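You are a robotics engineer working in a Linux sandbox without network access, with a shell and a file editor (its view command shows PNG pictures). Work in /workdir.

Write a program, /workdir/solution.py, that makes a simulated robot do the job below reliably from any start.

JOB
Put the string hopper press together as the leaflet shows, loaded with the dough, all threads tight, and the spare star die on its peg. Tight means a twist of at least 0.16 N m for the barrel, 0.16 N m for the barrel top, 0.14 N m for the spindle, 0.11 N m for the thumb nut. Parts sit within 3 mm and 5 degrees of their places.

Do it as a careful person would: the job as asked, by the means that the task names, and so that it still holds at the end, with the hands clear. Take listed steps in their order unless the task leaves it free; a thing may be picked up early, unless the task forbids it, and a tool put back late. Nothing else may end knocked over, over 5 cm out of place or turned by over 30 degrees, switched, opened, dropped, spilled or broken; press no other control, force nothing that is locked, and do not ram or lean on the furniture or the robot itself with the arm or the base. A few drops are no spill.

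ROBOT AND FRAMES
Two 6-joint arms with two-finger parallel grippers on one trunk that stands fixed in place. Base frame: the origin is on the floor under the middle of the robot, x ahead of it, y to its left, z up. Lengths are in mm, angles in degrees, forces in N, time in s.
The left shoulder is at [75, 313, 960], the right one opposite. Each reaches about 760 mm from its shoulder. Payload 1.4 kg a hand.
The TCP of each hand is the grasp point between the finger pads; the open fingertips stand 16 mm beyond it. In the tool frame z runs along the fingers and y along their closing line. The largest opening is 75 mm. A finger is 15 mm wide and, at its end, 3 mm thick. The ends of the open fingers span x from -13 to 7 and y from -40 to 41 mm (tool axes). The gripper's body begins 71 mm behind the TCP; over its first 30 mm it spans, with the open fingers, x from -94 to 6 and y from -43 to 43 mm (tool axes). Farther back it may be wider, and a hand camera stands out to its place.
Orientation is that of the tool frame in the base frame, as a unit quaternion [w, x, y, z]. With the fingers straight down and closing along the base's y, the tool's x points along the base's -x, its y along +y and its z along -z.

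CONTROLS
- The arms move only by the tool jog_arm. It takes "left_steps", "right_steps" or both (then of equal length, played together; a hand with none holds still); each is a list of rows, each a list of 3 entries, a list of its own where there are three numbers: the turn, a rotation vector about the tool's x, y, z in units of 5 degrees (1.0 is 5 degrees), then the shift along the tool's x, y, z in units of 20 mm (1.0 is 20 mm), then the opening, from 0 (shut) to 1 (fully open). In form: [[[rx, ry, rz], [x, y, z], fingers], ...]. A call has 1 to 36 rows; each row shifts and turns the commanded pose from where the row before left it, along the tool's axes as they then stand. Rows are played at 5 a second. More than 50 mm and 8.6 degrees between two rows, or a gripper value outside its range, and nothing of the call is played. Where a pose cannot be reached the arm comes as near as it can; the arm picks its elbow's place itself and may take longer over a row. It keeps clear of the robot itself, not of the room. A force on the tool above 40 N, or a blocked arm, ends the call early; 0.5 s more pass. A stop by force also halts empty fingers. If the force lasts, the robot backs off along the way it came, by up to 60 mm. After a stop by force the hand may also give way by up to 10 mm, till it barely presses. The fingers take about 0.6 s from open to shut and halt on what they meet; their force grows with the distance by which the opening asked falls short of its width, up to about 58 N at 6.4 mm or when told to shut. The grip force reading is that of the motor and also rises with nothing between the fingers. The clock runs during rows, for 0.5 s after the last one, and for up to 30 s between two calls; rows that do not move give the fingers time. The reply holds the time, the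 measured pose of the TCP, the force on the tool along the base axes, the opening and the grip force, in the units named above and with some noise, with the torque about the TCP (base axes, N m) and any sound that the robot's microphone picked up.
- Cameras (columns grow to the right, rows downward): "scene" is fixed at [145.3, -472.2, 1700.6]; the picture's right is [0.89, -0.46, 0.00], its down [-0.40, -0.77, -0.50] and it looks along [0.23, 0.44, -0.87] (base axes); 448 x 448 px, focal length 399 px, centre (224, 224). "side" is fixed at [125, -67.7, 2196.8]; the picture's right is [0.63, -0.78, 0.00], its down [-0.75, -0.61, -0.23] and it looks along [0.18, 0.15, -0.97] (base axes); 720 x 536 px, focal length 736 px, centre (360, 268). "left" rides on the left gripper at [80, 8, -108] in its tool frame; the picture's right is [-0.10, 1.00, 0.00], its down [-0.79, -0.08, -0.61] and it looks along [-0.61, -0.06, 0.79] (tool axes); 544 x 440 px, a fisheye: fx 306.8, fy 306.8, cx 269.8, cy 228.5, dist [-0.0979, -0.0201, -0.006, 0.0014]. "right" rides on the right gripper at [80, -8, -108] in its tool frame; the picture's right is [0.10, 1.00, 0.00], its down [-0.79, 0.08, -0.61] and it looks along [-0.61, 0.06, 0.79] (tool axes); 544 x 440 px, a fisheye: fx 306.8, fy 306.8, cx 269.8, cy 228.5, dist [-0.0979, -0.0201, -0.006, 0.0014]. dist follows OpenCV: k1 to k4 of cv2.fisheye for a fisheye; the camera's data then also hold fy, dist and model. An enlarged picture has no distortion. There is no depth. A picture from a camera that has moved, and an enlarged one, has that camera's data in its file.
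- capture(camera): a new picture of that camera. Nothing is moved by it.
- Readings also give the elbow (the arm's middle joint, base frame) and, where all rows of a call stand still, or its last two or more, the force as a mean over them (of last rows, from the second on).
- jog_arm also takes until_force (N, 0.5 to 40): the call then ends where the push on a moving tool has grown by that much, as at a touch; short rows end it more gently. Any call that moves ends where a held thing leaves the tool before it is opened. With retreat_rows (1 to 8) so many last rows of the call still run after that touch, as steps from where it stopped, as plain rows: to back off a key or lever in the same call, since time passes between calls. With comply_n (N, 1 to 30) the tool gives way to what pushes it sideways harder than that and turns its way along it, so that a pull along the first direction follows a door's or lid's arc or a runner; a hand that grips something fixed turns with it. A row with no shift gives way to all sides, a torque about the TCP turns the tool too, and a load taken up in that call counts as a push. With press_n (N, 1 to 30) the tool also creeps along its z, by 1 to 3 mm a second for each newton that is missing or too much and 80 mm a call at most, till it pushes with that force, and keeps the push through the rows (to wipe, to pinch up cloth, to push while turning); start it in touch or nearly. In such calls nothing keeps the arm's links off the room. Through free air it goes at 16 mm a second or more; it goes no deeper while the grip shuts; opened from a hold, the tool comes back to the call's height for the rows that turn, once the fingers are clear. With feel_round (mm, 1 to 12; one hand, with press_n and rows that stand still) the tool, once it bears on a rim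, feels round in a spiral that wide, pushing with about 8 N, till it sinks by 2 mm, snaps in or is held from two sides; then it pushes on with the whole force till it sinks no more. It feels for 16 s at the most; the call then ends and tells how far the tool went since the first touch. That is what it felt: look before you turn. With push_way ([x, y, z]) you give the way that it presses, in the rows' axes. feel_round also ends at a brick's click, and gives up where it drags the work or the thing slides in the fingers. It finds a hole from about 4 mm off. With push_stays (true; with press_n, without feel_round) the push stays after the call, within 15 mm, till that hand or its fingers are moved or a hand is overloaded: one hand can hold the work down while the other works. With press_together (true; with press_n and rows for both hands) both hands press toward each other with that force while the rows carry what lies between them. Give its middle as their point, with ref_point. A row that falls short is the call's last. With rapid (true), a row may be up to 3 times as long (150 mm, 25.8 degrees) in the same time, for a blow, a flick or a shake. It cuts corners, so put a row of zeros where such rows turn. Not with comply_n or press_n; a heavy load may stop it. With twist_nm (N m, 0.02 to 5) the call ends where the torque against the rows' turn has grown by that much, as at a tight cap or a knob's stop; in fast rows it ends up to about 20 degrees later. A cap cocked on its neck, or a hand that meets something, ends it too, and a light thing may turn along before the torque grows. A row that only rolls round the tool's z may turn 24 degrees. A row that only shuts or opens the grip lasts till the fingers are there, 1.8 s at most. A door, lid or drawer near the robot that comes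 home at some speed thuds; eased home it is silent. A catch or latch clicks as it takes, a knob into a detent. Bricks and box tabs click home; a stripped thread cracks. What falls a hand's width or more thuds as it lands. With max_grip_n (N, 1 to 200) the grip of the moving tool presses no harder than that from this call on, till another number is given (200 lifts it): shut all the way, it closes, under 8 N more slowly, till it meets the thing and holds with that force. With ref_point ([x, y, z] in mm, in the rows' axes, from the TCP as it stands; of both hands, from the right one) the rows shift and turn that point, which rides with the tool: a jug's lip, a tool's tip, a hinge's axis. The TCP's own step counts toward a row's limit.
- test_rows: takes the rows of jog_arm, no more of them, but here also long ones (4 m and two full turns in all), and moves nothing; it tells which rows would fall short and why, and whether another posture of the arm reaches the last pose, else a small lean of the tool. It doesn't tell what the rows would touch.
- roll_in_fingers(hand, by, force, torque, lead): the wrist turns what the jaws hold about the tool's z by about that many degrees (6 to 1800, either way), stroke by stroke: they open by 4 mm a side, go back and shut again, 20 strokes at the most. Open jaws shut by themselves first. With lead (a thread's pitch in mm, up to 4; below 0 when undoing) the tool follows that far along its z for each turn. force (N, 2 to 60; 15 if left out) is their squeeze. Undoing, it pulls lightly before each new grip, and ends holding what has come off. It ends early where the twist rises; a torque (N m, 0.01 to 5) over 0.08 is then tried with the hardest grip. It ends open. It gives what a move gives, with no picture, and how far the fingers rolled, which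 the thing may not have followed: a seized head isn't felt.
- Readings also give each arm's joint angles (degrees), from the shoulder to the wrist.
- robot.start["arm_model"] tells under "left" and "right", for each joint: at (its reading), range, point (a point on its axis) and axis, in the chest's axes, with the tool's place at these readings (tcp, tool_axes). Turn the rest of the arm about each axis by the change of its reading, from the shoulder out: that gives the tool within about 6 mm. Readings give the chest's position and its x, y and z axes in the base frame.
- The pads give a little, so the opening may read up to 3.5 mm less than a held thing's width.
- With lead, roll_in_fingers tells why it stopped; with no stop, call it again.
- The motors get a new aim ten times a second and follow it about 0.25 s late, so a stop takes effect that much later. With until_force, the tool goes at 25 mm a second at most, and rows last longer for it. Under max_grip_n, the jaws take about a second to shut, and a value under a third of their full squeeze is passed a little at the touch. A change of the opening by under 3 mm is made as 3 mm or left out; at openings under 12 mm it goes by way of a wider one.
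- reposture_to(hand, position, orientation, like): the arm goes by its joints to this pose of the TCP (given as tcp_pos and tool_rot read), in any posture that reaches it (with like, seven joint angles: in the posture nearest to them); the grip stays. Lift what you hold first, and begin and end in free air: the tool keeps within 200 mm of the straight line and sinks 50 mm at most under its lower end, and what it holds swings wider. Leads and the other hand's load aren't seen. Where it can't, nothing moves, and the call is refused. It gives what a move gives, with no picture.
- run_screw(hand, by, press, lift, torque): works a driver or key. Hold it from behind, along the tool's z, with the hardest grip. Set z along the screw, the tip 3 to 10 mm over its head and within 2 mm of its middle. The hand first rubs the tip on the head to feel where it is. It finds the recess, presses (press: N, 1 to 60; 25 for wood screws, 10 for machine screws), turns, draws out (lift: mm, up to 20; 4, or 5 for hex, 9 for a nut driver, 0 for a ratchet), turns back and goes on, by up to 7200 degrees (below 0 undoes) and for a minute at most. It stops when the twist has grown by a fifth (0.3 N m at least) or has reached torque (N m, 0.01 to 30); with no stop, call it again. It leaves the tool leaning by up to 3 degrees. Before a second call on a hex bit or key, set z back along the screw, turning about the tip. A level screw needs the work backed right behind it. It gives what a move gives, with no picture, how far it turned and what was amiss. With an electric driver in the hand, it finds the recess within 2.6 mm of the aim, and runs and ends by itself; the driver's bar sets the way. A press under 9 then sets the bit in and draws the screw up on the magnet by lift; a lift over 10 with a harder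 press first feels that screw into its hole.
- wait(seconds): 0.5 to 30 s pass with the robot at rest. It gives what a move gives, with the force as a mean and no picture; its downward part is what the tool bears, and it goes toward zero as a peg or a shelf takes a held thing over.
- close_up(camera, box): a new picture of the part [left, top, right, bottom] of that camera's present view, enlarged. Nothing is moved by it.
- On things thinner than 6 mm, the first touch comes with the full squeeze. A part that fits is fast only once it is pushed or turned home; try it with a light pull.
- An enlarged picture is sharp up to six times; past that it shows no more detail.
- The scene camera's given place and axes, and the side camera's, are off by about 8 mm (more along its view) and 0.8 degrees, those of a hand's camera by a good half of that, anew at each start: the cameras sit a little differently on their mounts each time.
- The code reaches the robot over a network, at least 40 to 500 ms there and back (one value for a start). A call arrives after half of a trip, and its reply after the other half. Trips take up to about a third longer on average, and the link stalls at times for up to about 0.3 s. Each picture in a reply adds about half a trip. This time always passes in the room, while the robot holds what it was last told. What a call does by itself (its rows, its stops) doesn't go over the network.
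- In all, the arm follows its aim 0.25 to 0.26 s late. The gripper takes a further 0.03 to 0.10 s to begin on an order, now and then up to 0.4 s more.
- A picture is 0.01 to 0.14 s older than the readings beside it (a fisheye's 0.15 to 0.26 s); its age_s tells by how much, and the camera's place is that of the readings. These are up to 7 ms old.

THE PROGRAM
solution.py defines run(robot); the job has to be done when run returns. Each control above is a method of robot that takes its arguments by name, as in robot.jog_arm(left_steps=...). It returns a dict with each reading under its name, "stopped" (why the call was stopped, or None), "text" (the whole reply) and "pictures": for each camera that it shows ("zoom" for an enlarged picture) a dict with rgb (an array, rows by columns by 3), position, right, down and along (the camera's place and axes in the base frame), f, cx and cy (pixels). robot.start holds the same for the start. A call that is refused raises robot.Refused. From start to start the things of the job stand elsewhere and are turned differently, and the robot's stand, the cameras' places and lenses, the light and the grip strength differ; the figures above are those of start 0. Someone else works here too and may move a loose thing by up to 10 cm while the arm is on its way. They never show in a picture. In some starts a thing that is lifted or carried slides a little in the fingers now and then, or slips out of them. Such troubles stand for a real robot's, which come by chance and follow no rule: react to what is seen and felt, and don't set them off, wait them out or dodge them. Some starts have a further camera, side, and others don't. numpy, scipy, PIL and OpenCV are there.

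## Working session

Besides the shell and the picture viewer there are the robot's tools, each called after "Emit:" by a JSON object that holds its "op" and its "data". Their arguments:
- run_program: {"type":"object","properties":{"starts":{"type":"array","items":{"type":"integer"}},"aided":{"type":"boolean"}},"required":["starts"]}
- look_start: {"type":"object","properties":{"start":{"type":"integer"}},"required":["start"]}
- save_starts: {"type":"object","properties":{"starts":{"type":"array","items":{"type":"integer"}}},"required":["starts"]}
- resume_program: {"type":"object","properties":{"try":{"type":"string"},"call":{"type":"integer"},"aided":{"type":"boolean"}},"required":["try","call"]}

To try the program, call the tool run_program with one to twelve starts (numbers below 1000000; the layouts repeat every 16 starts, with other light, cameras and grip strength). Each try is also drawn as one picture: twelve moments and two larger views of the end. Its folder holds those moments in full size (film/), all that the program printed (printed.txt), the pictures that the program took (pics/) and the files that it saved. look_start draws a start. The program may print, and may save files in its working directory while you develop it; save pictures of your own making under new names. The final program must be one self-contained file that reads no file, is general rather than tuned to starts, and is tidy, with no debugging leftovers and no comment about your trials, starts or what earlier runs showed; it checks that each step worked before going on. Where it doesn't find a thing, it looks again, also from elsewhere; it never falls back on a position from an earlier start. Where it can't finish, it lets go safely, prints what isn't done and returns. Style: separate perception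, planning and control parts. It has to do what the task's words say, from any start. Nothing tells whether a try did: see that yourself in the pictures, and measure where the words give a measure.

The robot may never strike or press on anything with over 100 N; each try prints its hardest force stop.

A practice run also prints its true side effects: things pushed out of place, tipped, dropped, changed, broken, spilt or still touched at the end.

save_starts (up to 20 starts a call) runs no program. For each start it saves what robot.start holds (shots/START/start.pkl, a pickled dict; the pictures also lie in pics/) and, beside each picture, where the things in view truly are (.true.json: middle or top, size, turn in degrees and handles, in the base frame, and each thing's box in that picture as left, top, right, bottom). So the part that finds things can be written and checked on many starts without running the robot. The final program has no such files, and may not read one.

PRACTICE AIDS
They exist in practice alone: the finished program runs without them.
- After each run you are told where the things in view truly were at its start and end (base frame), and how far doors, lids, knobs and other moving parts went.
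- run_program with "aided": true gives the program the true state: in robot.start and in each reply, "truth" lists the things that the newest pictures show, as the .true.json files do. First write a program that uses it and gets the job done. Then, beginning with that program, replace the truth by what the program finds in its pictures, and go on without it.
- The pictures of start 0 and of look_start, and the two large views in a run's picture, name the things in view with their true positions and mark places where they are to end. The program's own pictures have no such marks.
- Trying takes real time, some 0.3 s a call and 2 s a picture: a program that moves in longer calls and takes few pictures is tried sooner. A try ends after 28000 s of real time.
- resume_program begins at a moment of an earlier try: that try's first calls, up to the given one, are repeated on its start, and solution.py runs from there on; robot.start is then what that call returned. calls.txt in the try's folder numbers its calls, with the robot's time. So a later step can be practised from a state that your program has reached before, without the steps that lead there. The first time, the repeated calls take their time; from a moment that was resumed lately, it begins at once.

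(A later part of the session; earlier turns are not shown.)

```bash
cd /workdir; cat src/*.py > solution.py; cat src/60_job.py
```

```text
# ======================================================================
# Control: the job
# ======================================================================

# Looks at the stand from which an arm learns its errors: distance, turn, tilt and roll.
LESSONS = ((290, 0, 10, 0), (250, 55, 5, 0), (330, 25, 30, 12), (250, -55, 5, 0),
           (330, -25, 30, -12), (220, 0, 20, 0))
# Places to look for parts from: ahead, aside of the stand's first place, and the hand's turn.
SURVEY_SPOTS = ((470, 265, 0), (370, 265, 0), (470, 200, 25), (520, 320, -25), (400, 60, 0))
# The tray on which each part is looked for first.
TRAYS = {kind: "left" if kind in (STAR_DIE, BRASS_DIE, DOUGH, TOP) else "right" for kind in PARTS}
# The loose parts that are in the way of the next one unless they lie in their seats.
UNDERLIES = {BARREL: BRASS_DIE, TOP: PISTON, NUT: HANDLE}
ATTEMPTS = 14
DRAG = 11.0             # about what it takes to slide the stand
SCREW_PUSH = 2.0
LAST_STRETCH = 45.0     # the end of a thread, which is turned in small steps
FIRM_TWIST = 1.8 * max(kind.tight for kind in PARTS)


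class Job:
    """Does the leaflet's steps one by one, and checks each by sight or by feel."""

    def __init__(self, robot):
        self.robot = robot
        chest = pose(robot.start["chest position"])
        reckoner = Reckoner({side: Chain(robot.start["arm_model"][side], chest) for side in SIDES})
        self.arms = {side: Arm(robot, side, reckoner) for side in SIDES}
        self.world = World(reckoner)
        self.middle = 0.0       # the y of the stand as it was found, between the two trays
        self.berth = np.zeros(3)                # where the stand was after it was last slid
        self.parked = set()
        self.working = self.arms[SIDES[0]]      # the arm that has moved last

    # Getting about

    def travel(self, arm, joints):
        """Takes the arm through free air to a posture."""
        if joints is None:
            raise Trouble("a pose is out of reach")
        self.parked.discard(arm)
        self.working = arm
        arm.relax()
        arm.follow(free_path(self.world, arm, joints))

    @staticmethod
    def slide(arm, goal, speed=12.0, whole=True):
        """Takes the hand straight to a pose."""
        arm.follow(straight_path(arm, goal, whole=whole), speed)

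    def park(self, arm):
        yaw = 25 * np.sign(arm.foot[1])
        tip = arm.foot * (1, 1, 0) + 270 * heading(yaw) + UP * (self.world.table + 230)
        if arm not in self.parked:
            self.travel(arm, reach(arm, hand_pose(tip, yaw, 10)))
            self.parked.add(arm)

    def make_room(self, arm):
        """Takes the other arm out of this one's way."""
        for other in self.arms.values():
            if other is not arm:
                self.park(other)

    def nearer_arm(self):
        return min(self.arms.values(), key=lambda arm: norm(arm.foot - self.world.stand[:3, 3]))

    def back_out(self, arm, distance=30.0):
        """Draws the open hand back along its fingers."""
        self.slide(arm, backed(arm.tool, distance), whole=False)

    # Getting to know the table

    def spot_stand(self):
        """Finds the stand roughly, in the pictures at hand or else from new places."""
        world, pictures = self.world, self.robot.start["pictures"]
        frame = world.find_stand(
            *(View(picture) for name, picture in pictures.items() if name not in SIDES),
            *(arm.place_view(View(pictures[side])) for side, arm in self.arms.items()))
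        for arm in self.arms.values():
            if frame is None:
                self.travel(arm, vantage(world, arm, np.array([480, 0, world.table]), 400))
                frame = world.find_stand(arm.look())
                self.park(arm)
        if frame is None:
            raise Trouble("the stand is not to be seen")
        world.reckoner.put_stand(frame)

    def see_press(self, arm, points, doubted=None, slide=4.0):
        """Looks at the press and corrects the hand's pose by it, searching for it if need be."""
        world = self.world
        if arm.held and not arm.feels():
            raise Trouble(f"the {arm.held.name} has slipped out of the fingers")
        view = arm.look(points if not arm.held else np.vstack([points, *arm.load().hulls()]))
        if arm.held and not fit_hold(arm, view, [world.press()]):
            raise Trouble(f"the {arm.held.name} is not to be seen in the hand")
        if world.fix_hand(arm, view, doubted, slide):
            return view
        view = arm.look() if view.dist is None else view
        if world.fix_hand(arm, view, doubted, slide, world.find_stand(view)):
            return view
        raise Trouble("the stand is not to be seen")

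    def learn_arm(self, arm):
        """Looks at the stand from several sides, which shows the arm's and the camera's errors."""
        world, mounted, learnt = self.world, False, 0
        fingers = np.vstack([finger_cut(i, FULL_GAP, side) for i in (0, 1) for side in (-1, 1)])
        arm.asked_gap = FULL_GAP
        self.make_room(arm)
        for distance, *stance in LESSONS:
            with suppress(Trouble):
                plate = apply(world.stand, (PLATE[0], 0, 30))
                self.travel(arm, vantage(world, arm, plate, distance, *stance))
                mounted = mounted or fit_camera_mount(arm, arm.look(apply(arm.tool, 1.2 * fingers)))
                if mounted and not learnt:
                    view = arm.look()
                    world.fix_hand(arm, view, slide=20, guess=world.find_stand(view))
                if mounted:
                    corners = np.vstack(world.press().hulls())
                    self.see_press(arm, corners, slide=8 if learnt > 2 else 20)
                    learnt += 1
        if learnt < 3:
            raise Trouble(f"the {arm.side} arm could not be measured")

    def survey(self, arm, kinds, upset=None):
        """Looks over the table from one place after another till these parts are found.

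        Doubtful sightings are enlarged, as are those of a part that may have fallen over.
        """
        world, side = self.world, np.sign(arm.foot[1])
        arm.asked_gap = FULL_GAP
        for x, y, turn in SURVEY_SPOTS:
            point = np.array([x, self.middle + side * y, world.table])
            joints = vantage(world, arm, point, 370, side * turn, tilt=5, below=24)
            if joints is None:
                continue
            self.travel(arm, joints)
            view = arm.look()
            world.map_bare_table(view)
            world.find_parts(view, upset)
            for kind in kinds:
                if kind in world.loose and (kind is upset or not world.knows(kind)):
                    points = around(apply(world.loose[kind], UP * kind.height / 2),
                                    max(kind.radius, kind.height / 2) + 20)
                    if view.shows(points).all() and arm.frame(points):
                        world.examine(arm.look(points), kind, upset)
            if all(map(world.knows, kinds)):
                return

    def look_before_stand(self, arm):
        """Looks where the table is bare between the stand and the robot."""
        world = self.world
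        self.make_room(arm)
        self.travel(arm, vantage(world, arm, world.stand[:3, 3] - (110, 0, 0), 370, 0, 0, 0, 20))
        world.map_bare_table(arm.look())

    def look_round(self, arm):
        self.look_before_stand(arm)
        self.survey(arm, [kind for kind in PARTS if TRAYS[kind] == arm.side])

    def prepare(self):
        self.persist("to find the stand", self.spot_stand)
        for arm in reversed(self.arms.values()):
            self.persist(f"to measure the {arm.side} arm", self.learn_arm, arm)
        self.middle = self.world.stand[1, 3]
        for arm in self.arms.values():
            self.persist("to find the parts", self.look_round, arm)

    def hover_over_ring(self, arm):
        """Brings the open hand over the stand's ring. Returns its bearing and its tilt."""
        world = self.world
        for _ in range(3):
            tip = apply(world.stand, UP * STAND.grip.height)
            yaws = rate_yaws(arm, tip)
            _, yaw, tilt = min(((*best_yaw(world, arm, tip, yaws, tilt, FULL_GAP, 35), tilt)
                                for tilt in range(10, 50, 5)), key=lambda item: item[0])
            if yaw is None:
                raise Trouble("the stand cannot be reached")
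            self.travel(arm, reach(arm, hand_pose(tip + UP * 30, yaw, tilt)))
            self.see_press(arm, around(tip, 70))
            if norm(apply(world.stand, UP * STAND.grip.height) - tip) < 10:
                return yaw, tilt
        raise Trouble("the stand is not where it was")

    def drag_stand(self):
        """Takes the stand by its ring and slides it over the table."""
        world, arm = self.world, self.nearer_arm()
        arm.asked_gap = FULL_GAP
        self.make_room(arm)
        yaw, tilt = self.hover_over_ring(arm)
        shift = plan_drag(world, self.arms)
        if shift is None:
            return
        # The fingers reach round the ring a little, so that the pull wedges it between them.
        behind = -8 * heading(yaw) * (heading(yaw) @ unit(shift))
        goal = hand_pose(apply(world.stand, UP * STAND.grip.height) + behind, yaw, tilt)
        self.slide(arm, shifted(goal, UP * 6))
        arm.settle(goal, FINGERTIP, across=2, height=1.5)
        if arm.close(STAND.grip):
            grasp = inverse(arm.tool) @ world.stand
            path = straight_path(arm, shifted(arm.tool, shift), 18, whole=False)
            arm.pull(path, DRAG * unit(shift))
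            world.reckoner.put_stand(arm.tool @ grasp)
        arm.set_gap(FULL_GAP)
        self.back_out(arm, 40)
        self.see_press(arm, around(apply(world.stand, UP * 40), 90), slide=8)

    def draw_stand_near(self):
        """Slides the stand toward the robot, where both hands can work on it from above."""
        with suppress(Trouble):
            for _ in range(4):
                if plan_drag(self.world, self.arms) is not None:
                    self.persist("to slide the stand", self.drag_stand)
        self.berth = self.world.stand[:3, 3]

    def has_strayed(self):
        """Whether the stand has been moved away while it can still be taken by its ring."""
        ring = self.world.stand[:3, 3]
        farther = max(norm(ring - arm.foot) - norm(self.berth - arm.foot)
                      for arm in self.arms.values())
        return farther > 30 and BARREL not in self.world.fitted

    def fetch_stand_back(self):
        self.put_back(self.working)
        with suppress(Trouble):
            self.look_before_stand(self.nearer_arm())
        self.draw_stand_near()

    # Taking a part

    def see_part(self, arm, kind, *slides):
        """Finds a loose part exactly, if it lies within one of these distances of where it was."""
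        world, before = self.world, self.world.loose[kind]
        points = np.vstack(Group(kind.shapes, before).hulls())
        for slide in slides:
            view = arm.look(np.vstack([points + slide + 3, points - slide - 3]))
            if world.fix_part(view, kind, slide):
                if norm((world.loose[kind] - before)[:2, 3]) > 25:
                    raise Trouble(f"the {kind.name} is not where it was")
                if has_fallen(world.loose[kind]) != has_fallen(before):
                    raise Trouble(f"the {kind.name} lies the other way up")
                return
        world.rethink(view, kind)
        raise Trouble(f"the {kind.name} is not as it was")

    def locate(self, kind):
        """Searches the table for a part, however it lies, on its own tray first."""
        for arm in sorted(self.arms.values(), key=lambda arm: arm.side != TRAYS[kind]):
            if not self.world.knows(kind):
                self.make_room(arm)
                self.survey(arm, [kind], kind)
        if kind not in self.world.loose:
            self.world.refuted.clear()
            if kind in self.world.homes:
                self.world.suppose_seated(kind)
            raise Trouble(f"the {kind.name} is not to be seen")

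    def take(self, kind, grasp):
        """Picks a part up."""
        world, arm, grip = self.world, grasp.arm, grasp.grip
        hover = hover_height(kind, grip)

        def goal(above=0.0):
            tool = grasp_pose(kind, world.loose[kind], grip, grasp.yaw, grasp.tilt)
            return shifted(tool, UP * above)

        world.tried.append((apply(goal(), FINGERTIP), grasp.yaw))
        self.make_room(arm)
        arm.asked_gap = grip.opening
        self.travel(arm, reach(arm, goal(hover)))
        self.see_part(arm, kind, 10, 40)
        arm.settle(goal(hover), FINGERTIP, across=3, height=8, lean=3)
        world.misses += 1
        self.slide(arm, goal(1.0))
        for _ in range(3):
            arm.settle(goal(), FINGERTIP, across=1.3, height=grip.leeway, rounds=8)
            self.see_part(arm, kind, 3)
            miss = arm.miss(goal(), FINGERTIP)
            if miss[2] < -12:
                raise Trouble(f"the fingers do not get down beside the {kind.name}")
            if norm(miss[:2]) < 2.0 and abs(miss[2]) < grip.leeway + 0.5:
                break
        if not arm.close(grip):
            raise Trouble(f"the fingers did not close on the {kind.name}")
        if arm.gap < grip.dented:
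            print(f"The fingers closed too far and may have dented the {kind.name}.")
        frame = world.remove(kind)
        arm.take_hold(kind, frame)
        arm.source = grasp.release or (footing(kind, frame), hand_yaw(arm.tool),
                                       grasp.tilt if has_fallen(frame) else None)
        self.slide(arm, shifted(arm.tool, UP * (35 if kind.holder else 18)), whole=False)

    def put_back(self, arm):
        """Sets the held part down on the table."""
        if not arm.held:
            return
        kind, goal = arm.held, resting_pose(arm, *arm.source)
        rise = UP * min(hover_height(kind, arm.grip), 35)
        if reach(arm, shifted(goal, rise)) is None:
            goal = arm.taken_at
        standing = not has_fallen(goal @ arm.hold)
        self.travel(arm, reach(arm, shifted(goal, rise), margin=1))
        for level in (26, 1) if kind.holder and standing else (6, 1):
            self.slide(arm, shifted(goal, UP * level), speed=6)
            arm.settle(shifted(goal, UP * level), arm.hold[:3, 3], across=0.8, rounds=8)
        if arm.source[2] is None:
            self.world.restore(kind, righted(goal @ arm.hold))
        self.let_go(arm)

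    def let_go(self, arm):
        arm.held = None
        arm.set_gap(arm.grip.width + 10)
        self.back_out(arm)

    # Bringing it to its seat

    def over_seat(self, kind, level):
        """The point over a part's seat at this height from the table."""
        return apply(self.world.stand, (*kind.seat[:2], level))

    def level(self, arm):
        """The height of the held part's underside from the table."""
< truncated lines 324-338 >
...the stand has been moved")
            if norm(self.over_seat(kind, kind.mouth + RISE) - point) < 8:
                world.tried.append((point, yaw))
                return yaw
        raise Trouble(f"the {kind.name} cannot be brought to its place")

    def line_up(self, arm, yaw, mouth, above=4.0, falling=False):
        """Holds the part so that sinking, or falling, takes it to a mouth. Tells if it is so."""
        kind = arm.held

        def goal(level):
            way = -UP if falling else arm.sinking(arm.hold[:3, 3])[0]
            return carrying_pose(arm, self.over_seat(kind, mouth) - way * (level - mouth), yaw)

        if abs(self.level(arm) - mouth - above) > 3:
            self.slide(arm, goal(mouth + above + 1))
        for _ in range(5):
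            arm.settle(goal(mouth + above), arm.hold[:3, 3], across=2.5, height=1.8, rounds=6)
            level = max(self.level(arm), mouth + 1)
            arm.settle(goal(level), arm.hold[:3, 3], 0.75 * kind.play, 3, 3, rounds=8)
            self.see_press(arm, around(self.over_seat(kind, mouth), 50), slide=0)
            miss = arm.miss(goal(self.level(arm)), arm.hold[:3, 3])
            if norm(miss[:2]) < kind.play or (self.level(arm) < mouth - 1 and not falling):
                return True
        return False

    def enter(self, arm, yaw, mouth, depth):
        """Lowers the part by some depth into or over a mouth, again and again till it goes."""
        kind = arm.held
        for turn in (0, 0, 4, -4, 8, -8):
            self.line_up(arm, yaw + turn, mouth)
            check(arm.sink(self.level(arm) - mouth + depth + 1.5))
            self.see_press(arm, around(self.over_seat(kind, mouth), 50), slide=0)
            if self.level(arm) < mouth - 0.45 * depth:
                return
            check(arm.sink(-4))
        raise Trouble(f"the {kind.name} does not go in")

    def put_in(self, arm, yaw):
        """Takes the part from over its mouth down to where it is let go or its thread begins."""
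        kind = arm.held
        if kind is BRASS_DIE:
            # The fingers cannot follow it into its recess, so it falls the last little way.
            over_tips = (arm.load().position - apply(arm.tool, FINGERTIP))[2]
            if not self.line_up(arm, yaw, kind.mouth + max(over_tips, 0), 2.5, falling=True):
                raise Trouble(f"the {kind.name} does not come to rest over its recess")
            return
        self.enter(arm, yaw, kind.mouth, min(kind.mouth - kind.release, 6))
        if kind is HANDLE:
            self.enter(arm, yaw, SQUARE_MOUTH, SQUARE_MOUTH - kind.release)
        elif self.level(arm) > kind.release + 2.5:
            point = self.over_seat(kind, kind.release)
            self.slide(arm, carrying_pose(arm, point, hand_yaw(arm.tool)), speed=6)

    def place(self, arm):
        """Puts the held part in, starts its thread if it has one, and lets go."""
        self.put_in(arm, self.bring(arm))
        self.count_in(arm, self.start_thread(arm) if arm.held.pitch else 0.0)
        self.let_go(arm)

    def count_in(self, arm, advance=0.0):
        """Counts the held part as in its seat, or as this far down its thread."""
        kind = arm.held
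        level = kind.release - advance if kind.pitch else kind.seat[2]
        facing = yaw_of(inverse(self.world.stand) @ arm.load().pose)
        self.world.fitted[kind] = upright(*kind.seat[:2], level, facing)

    def confirm(self, arm, kind, turns=(None, 30, -30)):
        """Looks whether a part lies in its seat: from where the hand is, then from other sides."""
        world, point, places = self.world, self.over_seat(kind, kind.release), []
        for turn in turns:
            with suppress(Trouble):
                if turn is not None:
                    self.travel(arm, vantage(world, arm, point, 240, turn, below=6))
                view = self.see_press(arm, around(point, 60), kind)
                place, seated = world.find_in_seat(view, kind)
                if seated:
                    return
                places.append(place)
        if not places:
            raise Trouble("the press is not to be seen")
        world.unseat(kind, next((place for place in places if place is not None), None))
        raise Trouble(f"the {kind.name} is not in its seat")

    def nudge_die(self):
        """Pushes the brass die, which lies askew on the ring, home by closing the hand over it."""
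        world = self.world
        arm, yaw, tilt = plan_nudge(world, self.arms.values(), bearing(world.off_seat(BRASS_DIE)))

        def over_ring(above):
            return hand_pose(self.over_seat(BRASS_DIE, RING_TOP + above + tilt / 15), yaw, tilt)

        self.make_room(arm)
        arm.asked_gap = FULL_GAP
        self.travel(arm, reach(arm, over_ring(30)))
        for above in (8, 2.5, 1.5):
            self.see_press(arm, around(self.over_seat(BRASS_DIE, 60), 70))
            self.slide(arm, over_ring(above))
            arm.settle(over_ring(above), FINGERTIP, across=1, height=0.8, rounds=8)
        arm.set_gap(BRASS_DIE.grip.width - 3, 8)
        arm.set_gap(FULL_GAP)
        self.back_out(arm)
        world.suppose_seated(BRASS_DIE)

    # Threads

    def turn(self, arm, aim, angle, pitch=0.0, push=0.0, **options):
        """Turns the hand about the press's axis, from the pose it aims at, along a thread.

        Returns the new aim and the angle that was turned, which is less after a stop.
        """
        def screwed(by):
            return shifted(turned(aim, UP * by, self.world.stand[:3, 3]), UP * by * pitch / 360)

        angles = np.linspace(0, angle, 2 + int(abs(angle) / 8))
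        if arm.swing([screwed(by) for by in angles], push, **options):
            angle = angle / 2 + wrap(hand_yaw(arm.tool) - hand_yaw(aim) - angle / 2)
        return screwed(angle), angle

    def start_thread(self, arm):
        """Gives the held part its first stroke. Returns how far down that takes it."""
        kind = arm.held
        aim = carrying_pose(arm, self.over_seat(kind, kind.release), hand_yaw(arm.tool))
        stroke = max(stroke_range(self.world, arm, aim)[0], -LONGEST_STROKE)
        angle = self.turn(arm, aim, stroke, kind.pitch, SCREW_PUSH, twist_nm=0.15)[1]
        if not arm.feels() or angle > 0.5 * stroke:
            raise Trouble(f"the {kind.name} does not take its thread")
        arm.relax()
        return -angle * kind.pitch / 360

    def grip_point(self, kind):
        return apply(self.world.stand @ self.world.fitted[kind], UP * kind.twirl.height)

    def see_thread(self, arm, kind):
        view = self.see_press(arm, around(self.grip_point(kind) - UP * 20, 60), kind)
        if not self.world.fix_height(view, kind):
            raise Trouble(f"the {kind.name} is not to be seen on its thread")

    def wind(self, arm, kind, yaw, tilt):
        """Turns the open hand round a part on its thread to a bearing."""
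        tip = self.grip_point(kind) + UP * 3 * (kind is NUT)
        now = hand_yaw(arm.tool), hand_tilt(arm.tool)
        straight = outward(arm, tip)
        change = np.array([wrap(yaw - straight) - wrap(now[0] - straight), tilt - now[1]])
        shares = np.linspace(0, 1, 2 + int(norm(change) / 8))
        check(arm.swing([hand_pose(tip, *(now + share * change)) for share in shares]))

    def grip_anew(self, arm, kind, yaw, tilt, look):
        """Winds the open hand back and grips a part on its thread."""
        arm.relax()
        self.wind(arm, kind, yaw, tilt)
        if look:
            self.see_thread(arm, kind)
        arm.settle(hand_pose(self.grip_point(kind), yaw, tilt), FINGERTIP, across=2.5,
                   height=kind.twirl.leeway + 1, lean=3, rounds=4)
        if not arm.close(kind.twirl):
            raise Trouble(f"the fingers did not close on the {kind.name}")

    def tighten(self, arm, kind, stroke, idle):
        """Turns on in small steps till the twist is firm, or as firm as grip and stand allow.

        idle is what the twist reads in free turning. Tells if the part is tight.
        """
        aim, twists = arm.tool, [0.0]
        while stroke < 0:
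            aim, angle = self.turn(arm, aim, -4 if twists[-1] < 0.06 else -2, kind.pitch)
            stroke -= min(angle, -1)
            twists.append(arm.twist - idle)
            reached = np.convolve(twists, (0.5, 0.5), "valid")
            yielding = len(reached) > 8 and reached[-6:].max() < reached[:-6].max() + 0.02
            if reached[-1] > FIRM_TWIST or (yielding and reached.max() > 1.3 * kind.tight):
                self.turn(arm, aim, 1.5, kind.pitch)
                return True
        return False

    def run_down(self, arm, kind, running, tightening):
        """Turns a part down its thread stroke by stroke, and tightens it.

        Each of the two kinds of stroke has a tilt and two end bearings. The tightening begins
        where the part is nearly home, or where the strokes stall.
        """
        frame, idle, stalls = self.world.fitted[kind], [], 0
        for count in range(60):
            left = (frame[2, 3] - kind.seat[2]) * 360 / kind.pitch - LAST_STRETCH
            loose = left > 10 and stalls < 2
            tilt, low, high = running if loose else tightening
            if not loose:
                high = min(high, (low + high) / 2 + 40)
            self.grip_anew(arm, kind, high, tilt, look=count % 4 == 3)
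            if loose:
                stroke = max(low - high, -left)
                angle = self.turn(arm, arm.tool, stroke, kind.pitch, twist_nm=0.15)[1]
                frame[2, 3] += angle * kind.pitch / 360
                tight, stalls = False, 0 if angle == stroke else stalls + 1
                if not stalls:
                    idle.append(arm.twist)
            else:
                tight, stalls = self.tighten(arm, kind, low - high, np.median(idle or [0.08])), 0
            arm.set_gap(kind.twirl.width + 14)
            if tight:
                frame[2, 3] = kind.seat[2]
                return
        raise Trouble(f"the {kind.name} does not get tight")

    def screw_home(self, kind):
        """Screws a part that has taken its thread home with the nearer arm."""
        world, arm, hover = self.world, self.nearer_arm(), hover_height(kind, kind.twirl)
        running, tightening = (plan_strokes(world, arm, self.grip_point(kind), wanted, hover)
                               for wanted in (180, 60))
        stance = outward(arm, self.grip_point(kind)), running[0]
        self.make_room(arm)
        arm.asked_gap = kind.twirl.opening
        self.travel(arm, reach(arm, backed(hand_pose(self.grip_point(kind), *stance), hover)))
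        self.see_thread(arm, kind)
        self.slide(arm, hand_pose(self.grip_point(kind) + UP * 2, *stance))
        self.run_down(arm, kind, running, tightening)
        self.wind(arm, kind, *stance)
        self.back_out(arm, 20)
        self.confirm(arm, kind)
        if kind is SPINDLE:
            world.fix_square(arm.look(around(self.over_seat(kind, HANDLE.seat[2]), 25)))
        with suppress(Trouble):
            self.back_out(arm, hover - 15)

    # The job as a whole

    def step_back(self, arm):
        """Brings the hand into free air after a mishap. A part that is still held stays so."""
        if arm in self.parked:
            return
        arm.relax()
        if arm.held and not arm.feels():
            if norm((arm.load().position - self.over_seat(arm.held, 0))[:2]) < 15:
                self.count_in(arm)      # it may have fallen in, which the next attempt checks
            arm.held = None
        with suppress(Trouble):
            if arm.held:
                arm.mishaps += 1
                rise = np.clip(arm.held.mouth + 10 - self.level(arm), 5, 50)
                self.slide(arm, shifted(arm.tool, UP * rise), whole=False)
            else:
                arm.set_gap(max(arm.asked_gap, arm.gap + 10))
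                self.back_out(arm)

    def persist(self, aim, step, *arguments):
        """Does a step, and after a mishap does it again."""
        for attempt in range(1, ATTEMPTS + 1):
            try:
                return step(*arguments)
            except (Trouble, self.robot.Refused, *MISREADINGS) as trouble:
                print(f"Attempt {attempt} {aim} failed: {trouble}.")
                self.step_back(self.working)
        raise Trouble(f"it was not possible {aim}")

    def get_hold_of(self, kind):
        """Returns the arm that holds a part. One that lies badly is first set down anew."""
        world = self.world
        for _ in range(5):
            if self.working.held:
                return self.working
            if kind not in world.loose:
                self.locate(kind)
            grasp = plan_taking(world, self.arms.values(), kind)
            if grasp is None:
                world.refute(kind)
                raise Trouble(f"the {kind.name} is out of reach where it seems to be")
            self.take(kind, grasp)
            if grasp.release:
                self.put_back(grasp.arm)
        raise Trouble(f"the {kind.name} does not stay upright")

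    def fit(self, kind):
        """Fits one part, going on from wherever a mishap has left it.

        If it has twice failed to go in, it is set down and the part under it is checked again.
        """
        world, under = self.world, UNDERLIES.get(kind)
        if self.working.held and self.working.mishaps > 1:
            self.put_back(self.working)
            if under in world.fitted:
                self.confirm(self.working, under, (0, 30, -30))
        if under and under not in world.fitted:
            self.fit(under)
        if self.has_strayed():
            self.fetch_stand_back()
        if kind is BRASS_DIE and kind in world.loose and norm(world.off_seat(kind)) < 12:
            self.nudge_die()
        placed = kind in world.fitted
        if not placed:
            self.place(self.get_hold_of(kind))
        if placed or not kind.pitch:
            self.confirm(self.working, kind)
        if kind.pitch:
            self.screw_home(kind)

    def withdraw(self):
        """Sets down what is still held, and takes the hands clear."""
        for arm in (self.working, *self.arms.values()):
            with suppress(Trouble):
                self.persist("to set a part down", self.put_back, arm)
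            with suppress(Trouble):
                self.persist("to take a hand clear", self.park, arm)


def run(robot):
    """Does the job, or as much of it as can be done."""
    job, open_parts = Job(robot), list(PARTS)
    try:
        job.prepare()
        job.draw_stand_near()
        while open_parts:
            job.world.tried.clear()
            job.persist(f"to fit the {open_parts[0].name}", job.fit, open_parts[0])
            del open_parts[0]
        print("The press is together, and the star die is on its peg.")
    except Trouble as trouble:
        print(f"Stopped: {trouble}. Not done:", ", ".join(kind.name for kind in open_parts))
    job.withdraw()
```

```bash
cd /workdir; cat src/50_arm.py
```

```text
# ======================================================================
# Control: one arm with its hand and camera
# ======================================================================

ROW_SHIFT, ROW_TURN, MOST_ROWS = 48.0, 8.4, 36
# The joints trail their orders: by their friction (degrees), and by their load (N m a degree).
FRICTION = np.array([0.3, 0.75, 0.6, 0.45, 0.4, 0.38])
STIFFNESS = np.array([1.4, 1.4, 1.4, 0.175, 0.175, 0.175])
SHOULDER, WRIST = 1, [3, 4]
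JOINT_PACE = 6.0        # degrees a row that a joint can keep up with
WARNINGS = ("out of reach", "leant on something")
JOINT_NOISE, TOOL_NOISE = 0.04, np.array([0.07, 0.07, 0.07, 0.06, 0.06, 0.06])


def tool_reading(reply, side):
    w, x, y, z = reply[f"{side}_tool_rot"]
    return pose(reply[f"{side}_tcp_pos"], Rotation.from_quat((x, y, z, w)).as_matrix())


def check(stopped):
    if stopped:
        raise Trouble(f"a move was stopped: {stopped}")


class Arm:
    """Drives an arm by joint angles as they read, and knows where that puts its hand."""

    def __init__(self, robot, side, reckoner):
        self.robot, self.side, self.reckoner = robot, side, reckoner
        self.chain = reckoner.chains[side]
        self.lens = robot.start["pictures"][side]
        self.mount = inverse(tool_reading(robot.start, side)) @ camera_pose(self.lens)
        self.given_eye = self.mount[:3, 3]
        self.joints = self.read_joints(robot.start)
        self.order = self.joints.copy()
        self.gap = self.asked_gap = min(robot.start[f"{side}_finger_gap"], FULL_GAP)
        self.play, self.twist = np.zeros(6), 0.0
        self.bias = np.zeros(6)                 # the lead that the joints need near this posture
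        self.held = self.grip = None            # the part in the hand, and how it is gripped
        self.first_hold = self.hold = None      # its pose in tool axes, as taken and as last seen
        self.source = None                      # the place, bearing and tilt for setting it down
        self.taken_at = None                    # the tool's pose as the fingers closed on it
        self.mishaps = 0                        # how often it has failed to go in since

    # Where the hand is

    def read_joints(self, reply):
        """The joint angles, made finer by the reading of the tool's pose."""
        joints = np.array(reply[f"{self.side}_joint angles"], float)[self.chain.used]
        tool, rates, _ = self.chain.forward(joints)
        miss = difference(tool_reading(reply, self.side), tool)
        spread = rates @ rates.T + np.diag(TOOL_NOISE / JOINT_NOISE) ** 2
        return joints + rates.T @ np.linalg.solve(spread, miss)

    def forward(self, joints):
        return self.reckoner.forward(self.side, joints, self.play)

    @property
    def tool(self):
        return self.forward(self.joints)[0]

    @property
    def foot(self):
        return self.chain.points[0]

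    def load(self):
        """The held part where it is now."""
        return Group(held_shapes(self.held, round(self.gap, 1)), self.tool @ self.hold)

    def lead(self, joints, force=(0, 0, 0)):
        """How far the orders must lead the joints to bear the held part and to exert a force."""
        levers = np.degrees(self.chain.forward(joints)[1][:3]) / 1000
        weight = self.held.weight if self.held else 0.0
        return (force + UP * weight) @ levers / STIFFNESS + self.bias

    @property
    def ease(self):
        """The orders under which the joints stay where they are, with no strain."""
        return self.joints + self.lead(self.joints)

    def ways_since(self, joints):
        """Which way each joint has moved from these angles, if it has."""
        return np.sign(self.joints - joints) * (np.abs(self.joints - joints) > 0.2)

    def learn_bias(self, ways):
        """Learns from how far the joints, having gone these ways, rest short of their orders."""
        surplus = self.order - self.ease - 0.85 * FRICTION * np.sign(ways)
        self.bias = np.clip(self.bias + 0.25 * surplus * np.abs(ways), -1.2, 1.2)

    # Its camera

    def place_view(self, view):
        view.pose = self.tool @ self.mount
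        view.screens = [Group(hand_shapes(self.gap), self.tool)]
        if self.held:
            view.screens.append(self.load())
        return view

    def frame(self, points):
        """The box in the camera's picture that takes in these points, if enlarging it pays."""
        lens = View(self.lens, self.tool @ self.mount)
        size = (lens.width, lens.height)
        pixels = np.clip(lens.project(points), 0, size)
        half = max(np.ptp(pixels, axis=0).max() / 2, 45)
        middle = (pixels.min(0) + pixels.max(0)) / 2
        if half < 150 and norm(middle - lens.centre) + half < 270:
            return [int(c) for c in np.clip([middle - half, middle + half], 0, size).ravel()]
        return None

    def look(self, points=None):
        """The camera's whole picture, or an enlarged one of these points, with the arm at rest."""
        for _ in range(3):
            corners = None if points is None else self.frame(points)
            if corners:
                view = View(self.robot.close_up(camera=self.side, box=corners)["pictures"]["zoom"])
            else:
                view = View(self.robot.capture(camera=self.side)["pictures"][self.side])
            if norm(apply(self.chain.forward(self.joints)[0], self.given_eye) - view.eye) < 2.5:
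                break
            before = self.joints
            self.note(self.robot.wait(seconds=0.5))
            if np.abs(self.joints - before).max() < 0.1:
                break
        return self.place_view(view)

    # Its motions

    def rows_between(self, last, order):
        """The rows from one joint order to the next, each after the order that it ends at."""
        step = inverse(self.chain.forward(last)[0]) @ self.chain.forward(order)[0]
        turn, shift = rotation_vector(step), step[:3, 3]
        if norm(shift) > ROW_SHIFT or norm(turn) > ROW_TURN:
            middle = (last + order) / 2
            return self.rows_between(last, middle) + self.rows_between(middle, order)
        return [(order, [(turn / 5).tolist(), (shift / 20).tolist(), self.asked_gap / FULL_GAP])]

    def send(self, orders, rest=2, **options):
        """Plays joint orders, a row each, and then rests. Returns why it was stopped, if so."""
        orders = np.clip([*orders, *[orders[-1]] * rest], self.chain.low + 3, self.chain.high - 3)
        rows = [row for last, order in zip([self.order, *orders], orders)
                for row in self.rows_between(last, order)]
        while rows:
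            batch, rows = rows[:MOST_ROWS], rows[MOST_ROWS:]
            steps = {f"{self.side}_steps": [row for _, row in batch]}
            reply = self.robot.jog_arm(**steps, **options)
            self.order = batch[-1][0]
            self.note(reply)
            if reply["stopped"]:
                self.order = self.joints.copy()
            stopped = reply["stopped"] or next((w for w in WARNINGS if w in reply["text"]), None)
            if stopped:
                self.renew_order()
                return stopped
        return None

    def renew_order(self):
        """Sets the robot's aim to where the arm is.

        Rows only change the aim, so it is known less well after a stop or after many of them.
        """
        order = self.ease
        tool = self.chain.forward(order)[0]
        x, y, z, w = Rotation.from_matrix(tool[:3, :3]).as_quat()
        like = np.zeros(7)
        like[self.chain.used] = order
        with suppress(self.robot.Refused):
            reply = self.robot.reposture_to(hand=self.side, position=tool[:3, 3].tolist(),
                                            orientation=[w, x, y, z], like=like.tolist())
            self.order = order
            self.note(reply)

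    def note(self, reply):
        before, self.joints = self.joints, self.read_joints(reply)
        self.gap = reply[f"{self.side}_finger_gap"]
        self.twist = reply[f"{self.side}_moment"][2]
        moved = self.joints - before
        pull = np.tanh((self.order - self.ease) / 0.15)
        self.play += (pull - self.play) * ramp(np.abs(moved), 0.1, 0.4)
        self.bias *= np.exp(-np.abs(moved).max() / 40)
        self.reckoner.note_motion(self.side, np.abs(moved).max())

    def follow(self, path, speed=35.0, turning=7.0):
        """Goes through these joint angles, leading the joints by what friction holds back.

        speed and turning are the most for one row.
        """
        path = np.array([self.joints, *path])
        tools = [self.chain.forward(joints)[0] for joints in path]
        steps = np.array([difference(b, a) for a, b in zip(tools, tools[1:])])
        lengths = np.max([np.linalg.norm(steps[:, :3], axis=1) / speed,
                          np.linalg.norm(steps[:, 3:], axis=1) / turning,
                          np.abs(np.diff(path, axis=0)).max(1) / JOINT_PACE], 0) + 1e-6
        ends = np.r_[0, np.cumsum(lengths)]
        count = int(ends[-1]) + 3
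        pace = np.minimum(np.minimum(np.arange(count) + 1, count - np.arange(count)), 3)
        marks = np.cumsum(pace) / pace.sum() * ends[-1]
        legs = np.diff(path, axis=0)[np.clip(np.searchsorted(ends, marks) - 1, 0, len(steps) - 1)]
        ways = np.tanh(legs / 0.4)
        stations = np.array([np.interp(marks, ends, column) for column in path.T]).T
        leads = np.array([self.lead(joints) for joints in stations])
        check(self.send(stations + leads + FRICTION * ways))
        self.learn_bias(ways[-1])

    def pull(self, path, force):
        """Drags what is gripped through these joint angles; force is a first guess of the drag.

        Ends early if the thing begins to creep out of the fingers.
        """
        strain = self.lead(self.joints, force) + FRICTION * np.tanh((path[0] - self.joints) / 0.4)
        widest = self.gap
        for joints in path:
            stopped = self.send(np.linspace(self.order, joints + strain, 3)[1:], rest=1)
            widest = max(widest, self.gap)
            if stopped or self.gap < widest - 0.9:
                break
            strain = strain + 0.6 * (joints - self.joints)
        self.send(np.linspace(self.order, self.ease, 4)[1:])

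    def relax(self):
        """Takes the strain off the joints, so that they stay where they are."""
        if self.gap > self.asked_gap + 2:
            self.send([self.ease], rest=0)
        else:
            self.renew_order()

    def miss(self, goal, tip):
        """The twist that brings a point of the hand (tool axes) to where a goal pose puts it."""
        tool = self.tool
        return carry_twist(tool[:3, 3], apply(tool, tip)) @ difference(goal, tool)

    def rates(self, tip):
        """The twist of a point of the hand (tool axes) for a degree of each joint."""
        tool, rates = self.forward(self.joints)[:2]
        return carry_twist(tool[:3, 3], apply(tool, tip)) @ rates

    def correction(self, goal, tip, across, height, lean):
        """The change of as few joints as will bring a point of the hand near enough to its goal."""
        miss, rates, change = self.miss(goal, tip), self.rates(tip), np.zeros(6)
        if norm(miss[:2]) > 5 + across or abs(miss[2]) > 4 + height or norm(miss[3:]) > lean:
            change = np.linalg.solve(rates, miss)
        elif abs(miss[2]) > height:
            change[[SHOULDER, *WRIST]] = np.linalg.solve(rates[:3, [SHOULDER, *WRIST]], miss[:3])
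        elif norm(miss[:2]) > across:
            change[WRIST] = np.linalg.solve(rates[:2, WRIST], miss[:2])
        return change / max(np.abs(change).max() / JOINT_PACE, 1)

    def settle(self, goal, tip, across=0.5, height=1.5, lean=1.5, rounds=12):
        """Brings a point of the hand to its goal in small steps.

        A joint that sticks is led further each time.
        """
        extra, last = np.zeros(6), np.ones(6)
        for count in range(rounds + 1):
            change = self.correction(goal, tip, across, height, lean)
            if count == rounds or not change.any():
                break
            way = np.sign(change) * (np.abs(change) > 0.15 * min(across, 1))
            extra, before = extra * (way == last), self.joints
            order = self.ease + change * np.abs(way) + way * (0.7 * FRICTION + extra)
            check(self.send([np.where((way == 0) & (last == 0), self.order, order)], rest=1))
            self.learn_bias(self.ways_since(before))
            stuck = np.abs(self.joints - before) < 0.5 * np.abs(change)
            extra, last = (extra + np.maximum(0.3 * FRICTION, 0.15)) * stuck, way
        if count:
            before = self.joints
            self.relax()
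            self.learn_bias(self.ways_since(before))

    def sinking(self, tip):
        """How a point of the hand moves for a millimetre's descent by the shoulder alone, and
        the degrees which that takes."""
        way = self.rates(tip)[:3, SHOULDER]
        return way / -way[2], 1 / -way[2]

    def sink(self, depth):
        """Lowers the hand by the shoulder alone: the other joints stick, so it stays in line."""
        turn = depth * self.sinking(FINGERTIP)[1]
        first, last = self.ease, self.ease
        last[SHOULDER] += turn + np.sign(turn) * FRICTION[SHOULDER]
        return self.send(np.linspace(first, last, 2 + int(norm(last - first) / 0.25)))

    def swing(self, tools, push=0.0, **options):
        """Goes through poses that lie a row apart, bearing down with a force."""
        path = [self.joints]
        for tool in tools:
            path.append(reach(self, tool, path[-1], margin=0.5))
            if path[-1] is None:
                raise Trouble("a pose is out of reach")
        ways = np.tanh(np.diff(path[1:], axis=0) / 0.4)
        return self.send([joints + self.lead(joints, -UP * push) + FRICTION * way
                          for joints, way in zip(path[2:], ways)], **options)

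    def set_gap(self, gap, squeeze=None):
        """Moves the fingers. They close slowly under a light squeeze, so the rows last longer."""
        self.asked_gap = float(np.clip(gap, 0, FULL_GAP))
        limit = {"max_grip_n": squeeze} if squeeze else {}
        self.send([self.order], 13 if squeeze and squeeze < 8 else 2, **limit)

    def close(self, grip):
        """Closes the fingers on a part. Tells if they feel it."""
        self.grip = grip
        self.set_gap(grip.width - grip.bite, grip.squeeze)
        return self.feels()

    def take_hold(self, kind, frame):
        """Notes that the fingers have closed on a part at this pose, which centres it."""
        frame = inverse(self.tool) @ frame
        axis = unit(frame[:3, 2] * (1, 0, 1))
        hold = pose(frame[:3, 3], np.c_[np.cross((0, 1, 0), axis), (0, 1, 0), axis])
        hold[1, 3] = 0
        self.held, self.hold, self.first_hold = kind, hold, hold
        self.taken_at, self.mishaps = self.tool, 0

    def feels(self):
        return self.asked_gap + 3.5 < self.gap < self.grip.width + 2.5
```

```bash
cd /workdir; sed -n 320,342p src/60_job.py; grep -n "HANDLE\|SQUARE" src/*.py | grep -v 60_job; grep -n "def fix_square" -A32 src/36_world.py; cat dev/hooks.py | head -120
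```

```text
        return apply(self.world.stand, (*kind.seat[:2], level))

    def level(self, arm):
        """The height of the held part's underside from the table."""
        return arm.load().position[2] - self.world.table

    def bring(self, arm):
        """Carries the part to some way over its mouth. Returns the hand's bearing there."""
        world, kind = self.world, arm.held
        tilt = hand_tilt(carrying_pose(arm, arm.load().position, hand_yaw(arm.tool)))
        for _ in range(3):
            point = self.over_seat(kind, kind.mouth + RISE)
            yaw = plan_seating(world, arm, kind, tilt)[1]
            if yaw is None:
                break
            self.travel(arm, reach(arm, carrying_pose(arm, point, yaw)))
            self.see_press(arm, around(self.over_seat(kind, kind.mouth - 20), 70))
            if self.has_strayed():
                raise Trouble("the stand has been moved")
            if norm(self.over_seat(kind, kind.mouth + RISE) - point) < 8:
                world.tried.append((point, yaw))
                return yaw
        raise Trouble(f"the {kind.name} cannot be brought to its place")
src/20_models.py:12:SQUARE_MOUTH = 241.5                    # the handle's height when it meets the spindle's square
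src/20_models.py:140:HANDLE = Kind(
src/20_models.py:151:PARTS = (STAR_DIE, BRASS_DIE, BARREL, DOUGH, PISTON, TOP, SPINDLE, HANDLE, NUT)
src/36_world.py:103:        if kind is HANDLE:      # It looks much the same when it lies upside down.
src/36_world.py:130:        turning, press = 5 if kind is HANDLE else 0.01, [self.press(kind)]
src/40_plan.py:207:    if kind is HANDLE:
src/40_plan.py:247:    if kind is HANDLE:
src/40_plan.py:309:        if kind is HANDLE:
src/40_plan.py:327:    if kind is HANDLE:
157:    def fix_square(self, view):
158-        """Finds how the spindle's square is turned, by the bearing of its level edges."""
159-        frame = fit_edges(view, Group(SPINDLE.shapes[:1], self.stand @ self.fitted[SPINDLE]),
160-                          (2, 2, 2, 0.3, 0.3, 0.01), slide=3, reach=10).pose
161-        square, stud = (view.silhouette(Group([disc(*size)], frame))
162-                        for size in ((6, 71.5, 79), (3.8, 79.5, 95)))
163-        pixels = np.argwhere(square > stud)[:, ::-1].astype(float)
164-        slopes = np.stack([view.sample(pixels + step, 1.4) - view.sample(pixels - step, 1.4)
165-                           for step in np.eye(2)], 1).sum(2)
166-        here, along = (view.on_level(pixels + step, frame[2, 3] + 76)
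167-                       for step in (0, unit(slopes[:, ::-1] * (1, -1))))
168-        bearings = bearing((along - here).T)
169-        # Upright edges look like level ones that run along the line of sight.
170-        across = np.abs(wrap(bearings - bearing(frame[:3, 3] - view.eye), 180)) > 30
171-        weights = np.linalg.norm(slopes, axis=1) * across
172-        yaw = max(np.arange(0, 90, 0.5),
173-                  key=lambda yaw: weights @ np.exp(-(wrap(bearings - yaw, 90) / 3.5) ** 2))
174-        self.fitted[SPINDLE] = upright(*SPINDLE.seat, yaw - yaw_of(self.stand))
175-
176-    def find_stand(self, *views):
177-        """Searches pictures for the stand. Returns the pose that it seems to have, or None."""
178-        press = replace(STAND, shapes=self.press().shapes)
179-        for view in views:
180-            score, frame = search_stand(view, press, self.table)
181-            if score > 0.45:
182-                return frame
183-        return None
184-
185-    def find_parts(self, view, upset=None):
186-        """Searches a picture for all loose parts, of which one may have fallen over."""
187-        for old in self.sightings:
188-            if norm(old.middle - view.eye) < 480 and view.shows(around(old.middle, 30)).all():
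189-                old.score *= 0.7


# ---------------- dev hooks (never part of the final program)
import pickle,time,os,traceback,json
RAW=open('raw.log','w',buffering=1)
np.set_printoptions(precision=2,suppress=True,linewidth=170)
LOG=open('dev.log','w',buffering=1);CALLS=[0];PIC=[0];T0=time.time();LAST={};SAVE_RAW=False
def log(*a): print('[%d]'%CALLS[0],*a,file=LOG)
def say(*a): log(*a);print(*a)
class Counting:
    def __init__(s,robot): s._r=robot;s.start=robot.start;s.Refused=robot.Refused
    def __getattr__(s,n):
        f=getattr(s._r,n)
        def g(**k):
            r=f(**k);CALLS[0]+=1;LAST[n]=r
            for t in r.get('truth',[]) if isinstance(r.get('truth'),list) else []: LAST['T'+t['name']]=t
            extra=[l for l in r['text'].split('\n') if not l.startswith(('clock','left_','right_','chest','left joints','right joints','truth'))]
            if n not in('capture','close_up') and (r.get('stopped') or extra): log('TEXT',n,r.get('stopped'),extra)
            return r
        return g
def overlay(view,bodies):
    im=view.rgb[...,::-1].copy()
    for b in bodies:
        o=Outline(view,b,[x for x in [*view.screens,*bodies] if x is not b])
        if len(o)<1: continue
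        _,px,n=o.place();way,w=o.offsets(3)
        for p,a,b in zip(px,way,w):
            cv2.circle(im,tuple(np.round(p*16).astype(int)),12,(255,255,0) if b>0 and abs(a)<1.5 else (255,0,255),-1,cv2.LINE_AA,4)
    return im[::-1,::-1].copy()
_fit=fit_edges
def fit_edges(view,expected,spread,obstacles=(),slide=0.0,reach=8.0,start=None):
    r=_fit(view,expected,spread,obstacles,slide,reach,start)
    import sys
    who=sys._getframe(1).f_code.co_name
    if who=='fit': who=sys._getframe(2).f_code.co_name
    if who!='search':
        if not hasattr(view,'n'): view.n=CALLS[0];view.drawn=[]
        view.drawn=[d for d in view.drawn if d[0]!=who]+[(who,Group(expected.shapes,r.pose))]
        sc=view.screens;view.screens=sc[:1];im=overlay(view,[d[1] for d in view.drawn]);view.screens=sc
        cv2.imwrite('v%04d.jpg'%view.n,im.astype(np.uint8),[1,92])
        log('fit',who,'sup %.2f'%r.support,'d',difference(r.pose,expected.pose),'sd',np.diag(r.covariance)**.5)
    return r
_note=Arm.note
def note(s,reply):
    j0=s.joints;_note(s,reply);import sys
    f=sys._getframe(2);who=f.f_code.co_name+'<'+f.f_back.f_code.co_name
    if sys._getframe(1).f_code.co_name=='look':
        who='LOOK'
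    log(s.side[0],who,'t%.0f'%reply['clock'],'tip',apply(s.tool,FINGERTIP).round(1),'lag',s.order-s.ease,'mv',s.joints-j0,'b',s.bias.round(1),'gap',s.gap,reply[s.side+'_grip_force'],'f',np.array(reply.get(s.side+'_mean force',reply[s.side+'_contact_force'])).round(1),'m',reply[s.side+'_moment'])
    RAW.write(json.dumps([CALLS[0],s.side,who,reply[s.side+'_joint angles'],reply[s.side+'_tcp_pos'],reply[s.side+'_tool_rot'],s.order.round(3).tolist(),s.joints.round(3).tolist()])+'\n')
Arm.note=note
KINDS={k.name:k for k in (STAND,*PARTS)}
ARMKEYS=('grip','first_hold','mount','joints','order','gap','asked_gap','play','hold','lens','source','taken_at','mishaps','bias')
def dump(job,name):
    w=job.world;r=w.reckoner
    d=dict(calls=CALLS[0],homes={k.name:v for k,v in w.homes.items()},sightings=[(x.kind.name,x.pose,x.score) for x in w.sightings],trust={k.name:v for k,v in w.trust.items()},working=job.working.side,middle=job.middle,berth=job.berth,parked=[a.side for a in job.parked],rk=(r.errors,r.covariance,r.stand),fitted={k.name:v for k,v in w.fitted.items()},loose={k.name:v for k,v in w.loose.items()},bare=w.bare,
      arms={h:({k:(a.grip and vars(a.grip)) if k=='grip' else getattr(a,k) for k in ARMKEYS},a.held and a.held.name) for h,a in job.arms.items()},start={k:v for k,v in job.robot.start.items() if k!='truth'})
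    pickle.dump(d,open(name+'.pkl','wb'));log('CHECKPOINT',name,CALLS[0],'real %.0fs'%(time.time()-T0))
def restore(robot,path):
    d=pickle.load(open(path,'rb'));robot=Counting(robot);robot.start=d['start'];job=Job(robot);w=job.world;r=w.reckoner;CALLS[0]=d['calls']
    r.errors,r.covariance,r.stand=d['rk'];w.fitted={KINDS[k]:v for k,v in d['fitted'].items()};w.loose={KINDS[k]:v for k,v in d['loose'].items()};w.bare=d['bare']
    w.trust={k:d.get('trust',{}).get(k.name,.6) for k in PARTS}
    w.sightings=[Sighting(KINDS[k],p,c) for k,p,c in d.get('sightings',())]
    job.working=job.arms[d.get('working','right')];job.middle=d.get('middle',0);job.berth=d.get('berth',r.stand[:3,3]);job.parked={job.arms[s] for s in d.get('parked',())}
    for h,(a,held) in d['arms'].items():
        for k,v in a.items():
            if k in ARMKEYS: setattr(job.arms[h],k,v)
        job.arms[h].held=held and KINDS[held];job.arms[h].grip=Grip(**{k:v for k,v in a['grip'].items() if k!='denting'}) if a.get('grip') else held and KINDS[held].grip
    w.homes={KINDS[k]:v for k,v in d.get('homes',{}).items()}
    return job
TRUE={'stand':'press stand','dough':'dough roll'}
def true(kind):
    t=LAST.get('T'+TRUE.get(kind.name,kind.name));return t and (t['centre'],t['foot_top_z'],t['yaw'],t['tilt'])
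def guarded(f):
    def run(robot):
        try: f(robot)
        except Exception: say(*[f"{f.name}:{f.lineno}" for f in traceback.extract_tb(__import__("sys").exc_info()[2])],traceback.format_exc().splitlines()[-1][:200])
    return run
def rel(kind):
    t=true(kind);s=true(STAND)
    if not t or not s: return 'no truth'
    ring=np.array(s[0][:2])+25*heading(s[2])[:2];seat=ring+kind.seat[0]*heading(s[2])[:2]
    return 'off %s z %d yaw %d tilt %d stand %s %d'%((np.array(t[0][:2])-seat).round(),t[1][0]-720,wrap(t[2]-s[2]),t[3],ring.round(),s[2])
_look=Arm.look;_place=Arm.place_view;JOB=[];RECS=open('looks.pkl','wb')
def record(s,v):
    if not JOB: return
    w=JOB[0].world
    pickle.dump(dict(n=CALLS[0],side=s.side,f=v.f,centre=v.centre,position=list(v.read),pose=v.pose,tool=s.tool,gap=s.gap,held=s.held and s.held.name,hold=s.hold,stand=w.stand,
      fitted={k.name:x for k,x in w.fitted.items()},loose={k.name:x for k,x in w.loose.items()},truth={k[1:]:t for k,t in LAST.items() if k[0]=='T'}),RECS);RECS.flush()
_vinit=View.__init__
def vinit(s,picture,frame=None): _vinit(s,picture,frame);s.read=picture['position']
View.__init__=vinit
def place(s,v): _place(s,v);record(s,v);return v
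Arm.place_view=place
_jinit=Job.__init__
def jinit(s,robot): _jinit(s,robot);JOB[:]=[s]
Job.__init__=jinit
def watch(name):
    f=getattr(Job,name)
    def g(s,*a,**k):
        kind=next((x for x in a if isinstance(x,Kind)),None) or next((x.held for x in a if isinstance(x,Arm)),None)
        try: r=f(s,*a,**k)
        except Trouble as t:
            log('TROUBLE',name,kind and kind.name,t,kind and true(kind));raise
        log('WATCH',name,kind and kind.name,'est z %.1f'%s.world.fitted[kind][2,3] if kind in s.world.fitted else '',kind and rel(kind),r if isinstance(r,(bool,float)) else '')
        if name in('fit','prepare','draw_stand_near','take','place'): dump(s,'cp%04d_%s_%s'%(CALLS[0],name,kind.name.split()[-1] if kind else ''))
        return r
    setattr(Job,name,g)
for _n in ('prepare','draw_stand_near','locate','take','bring','put_in','start_thread','place','confirm','see_thread','tighten','screw_home','fit','step_back','put_back','drag_stand','learn_arm','nudge_die','fetch_stand_back'): watch(_n)
_fp=World.find_parts
def fp(s,v,u=None):
    _fp(s,v,u);log('CLAIMS',*['%s %.2f(%d)'%(k.name,s.trust[k],norm(f[:2,3]-true(k)[0][:2]) if true(k) else -1) for k,f in s.loose.items()])
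World.find_parts=fp
_ex=World.examine
def ex(s,v,k,u=None):
    _ex(s,v,k,u);f=s.loose.get(k)
    log('CLAIMS examine',k.name,f is not None and '%.2f lean %d bearing %d at %s'%(s.trust[k],norm(lean_of(f)),bearing(f[:3,2]),footing(k,f).round()),true(k))
    if f is not None: cv2.imwrite('v%04d.jpg'%CALLS[0],overlay(v,[Group(k.shapes,f)]))
World.examine=ex
_run=run
```

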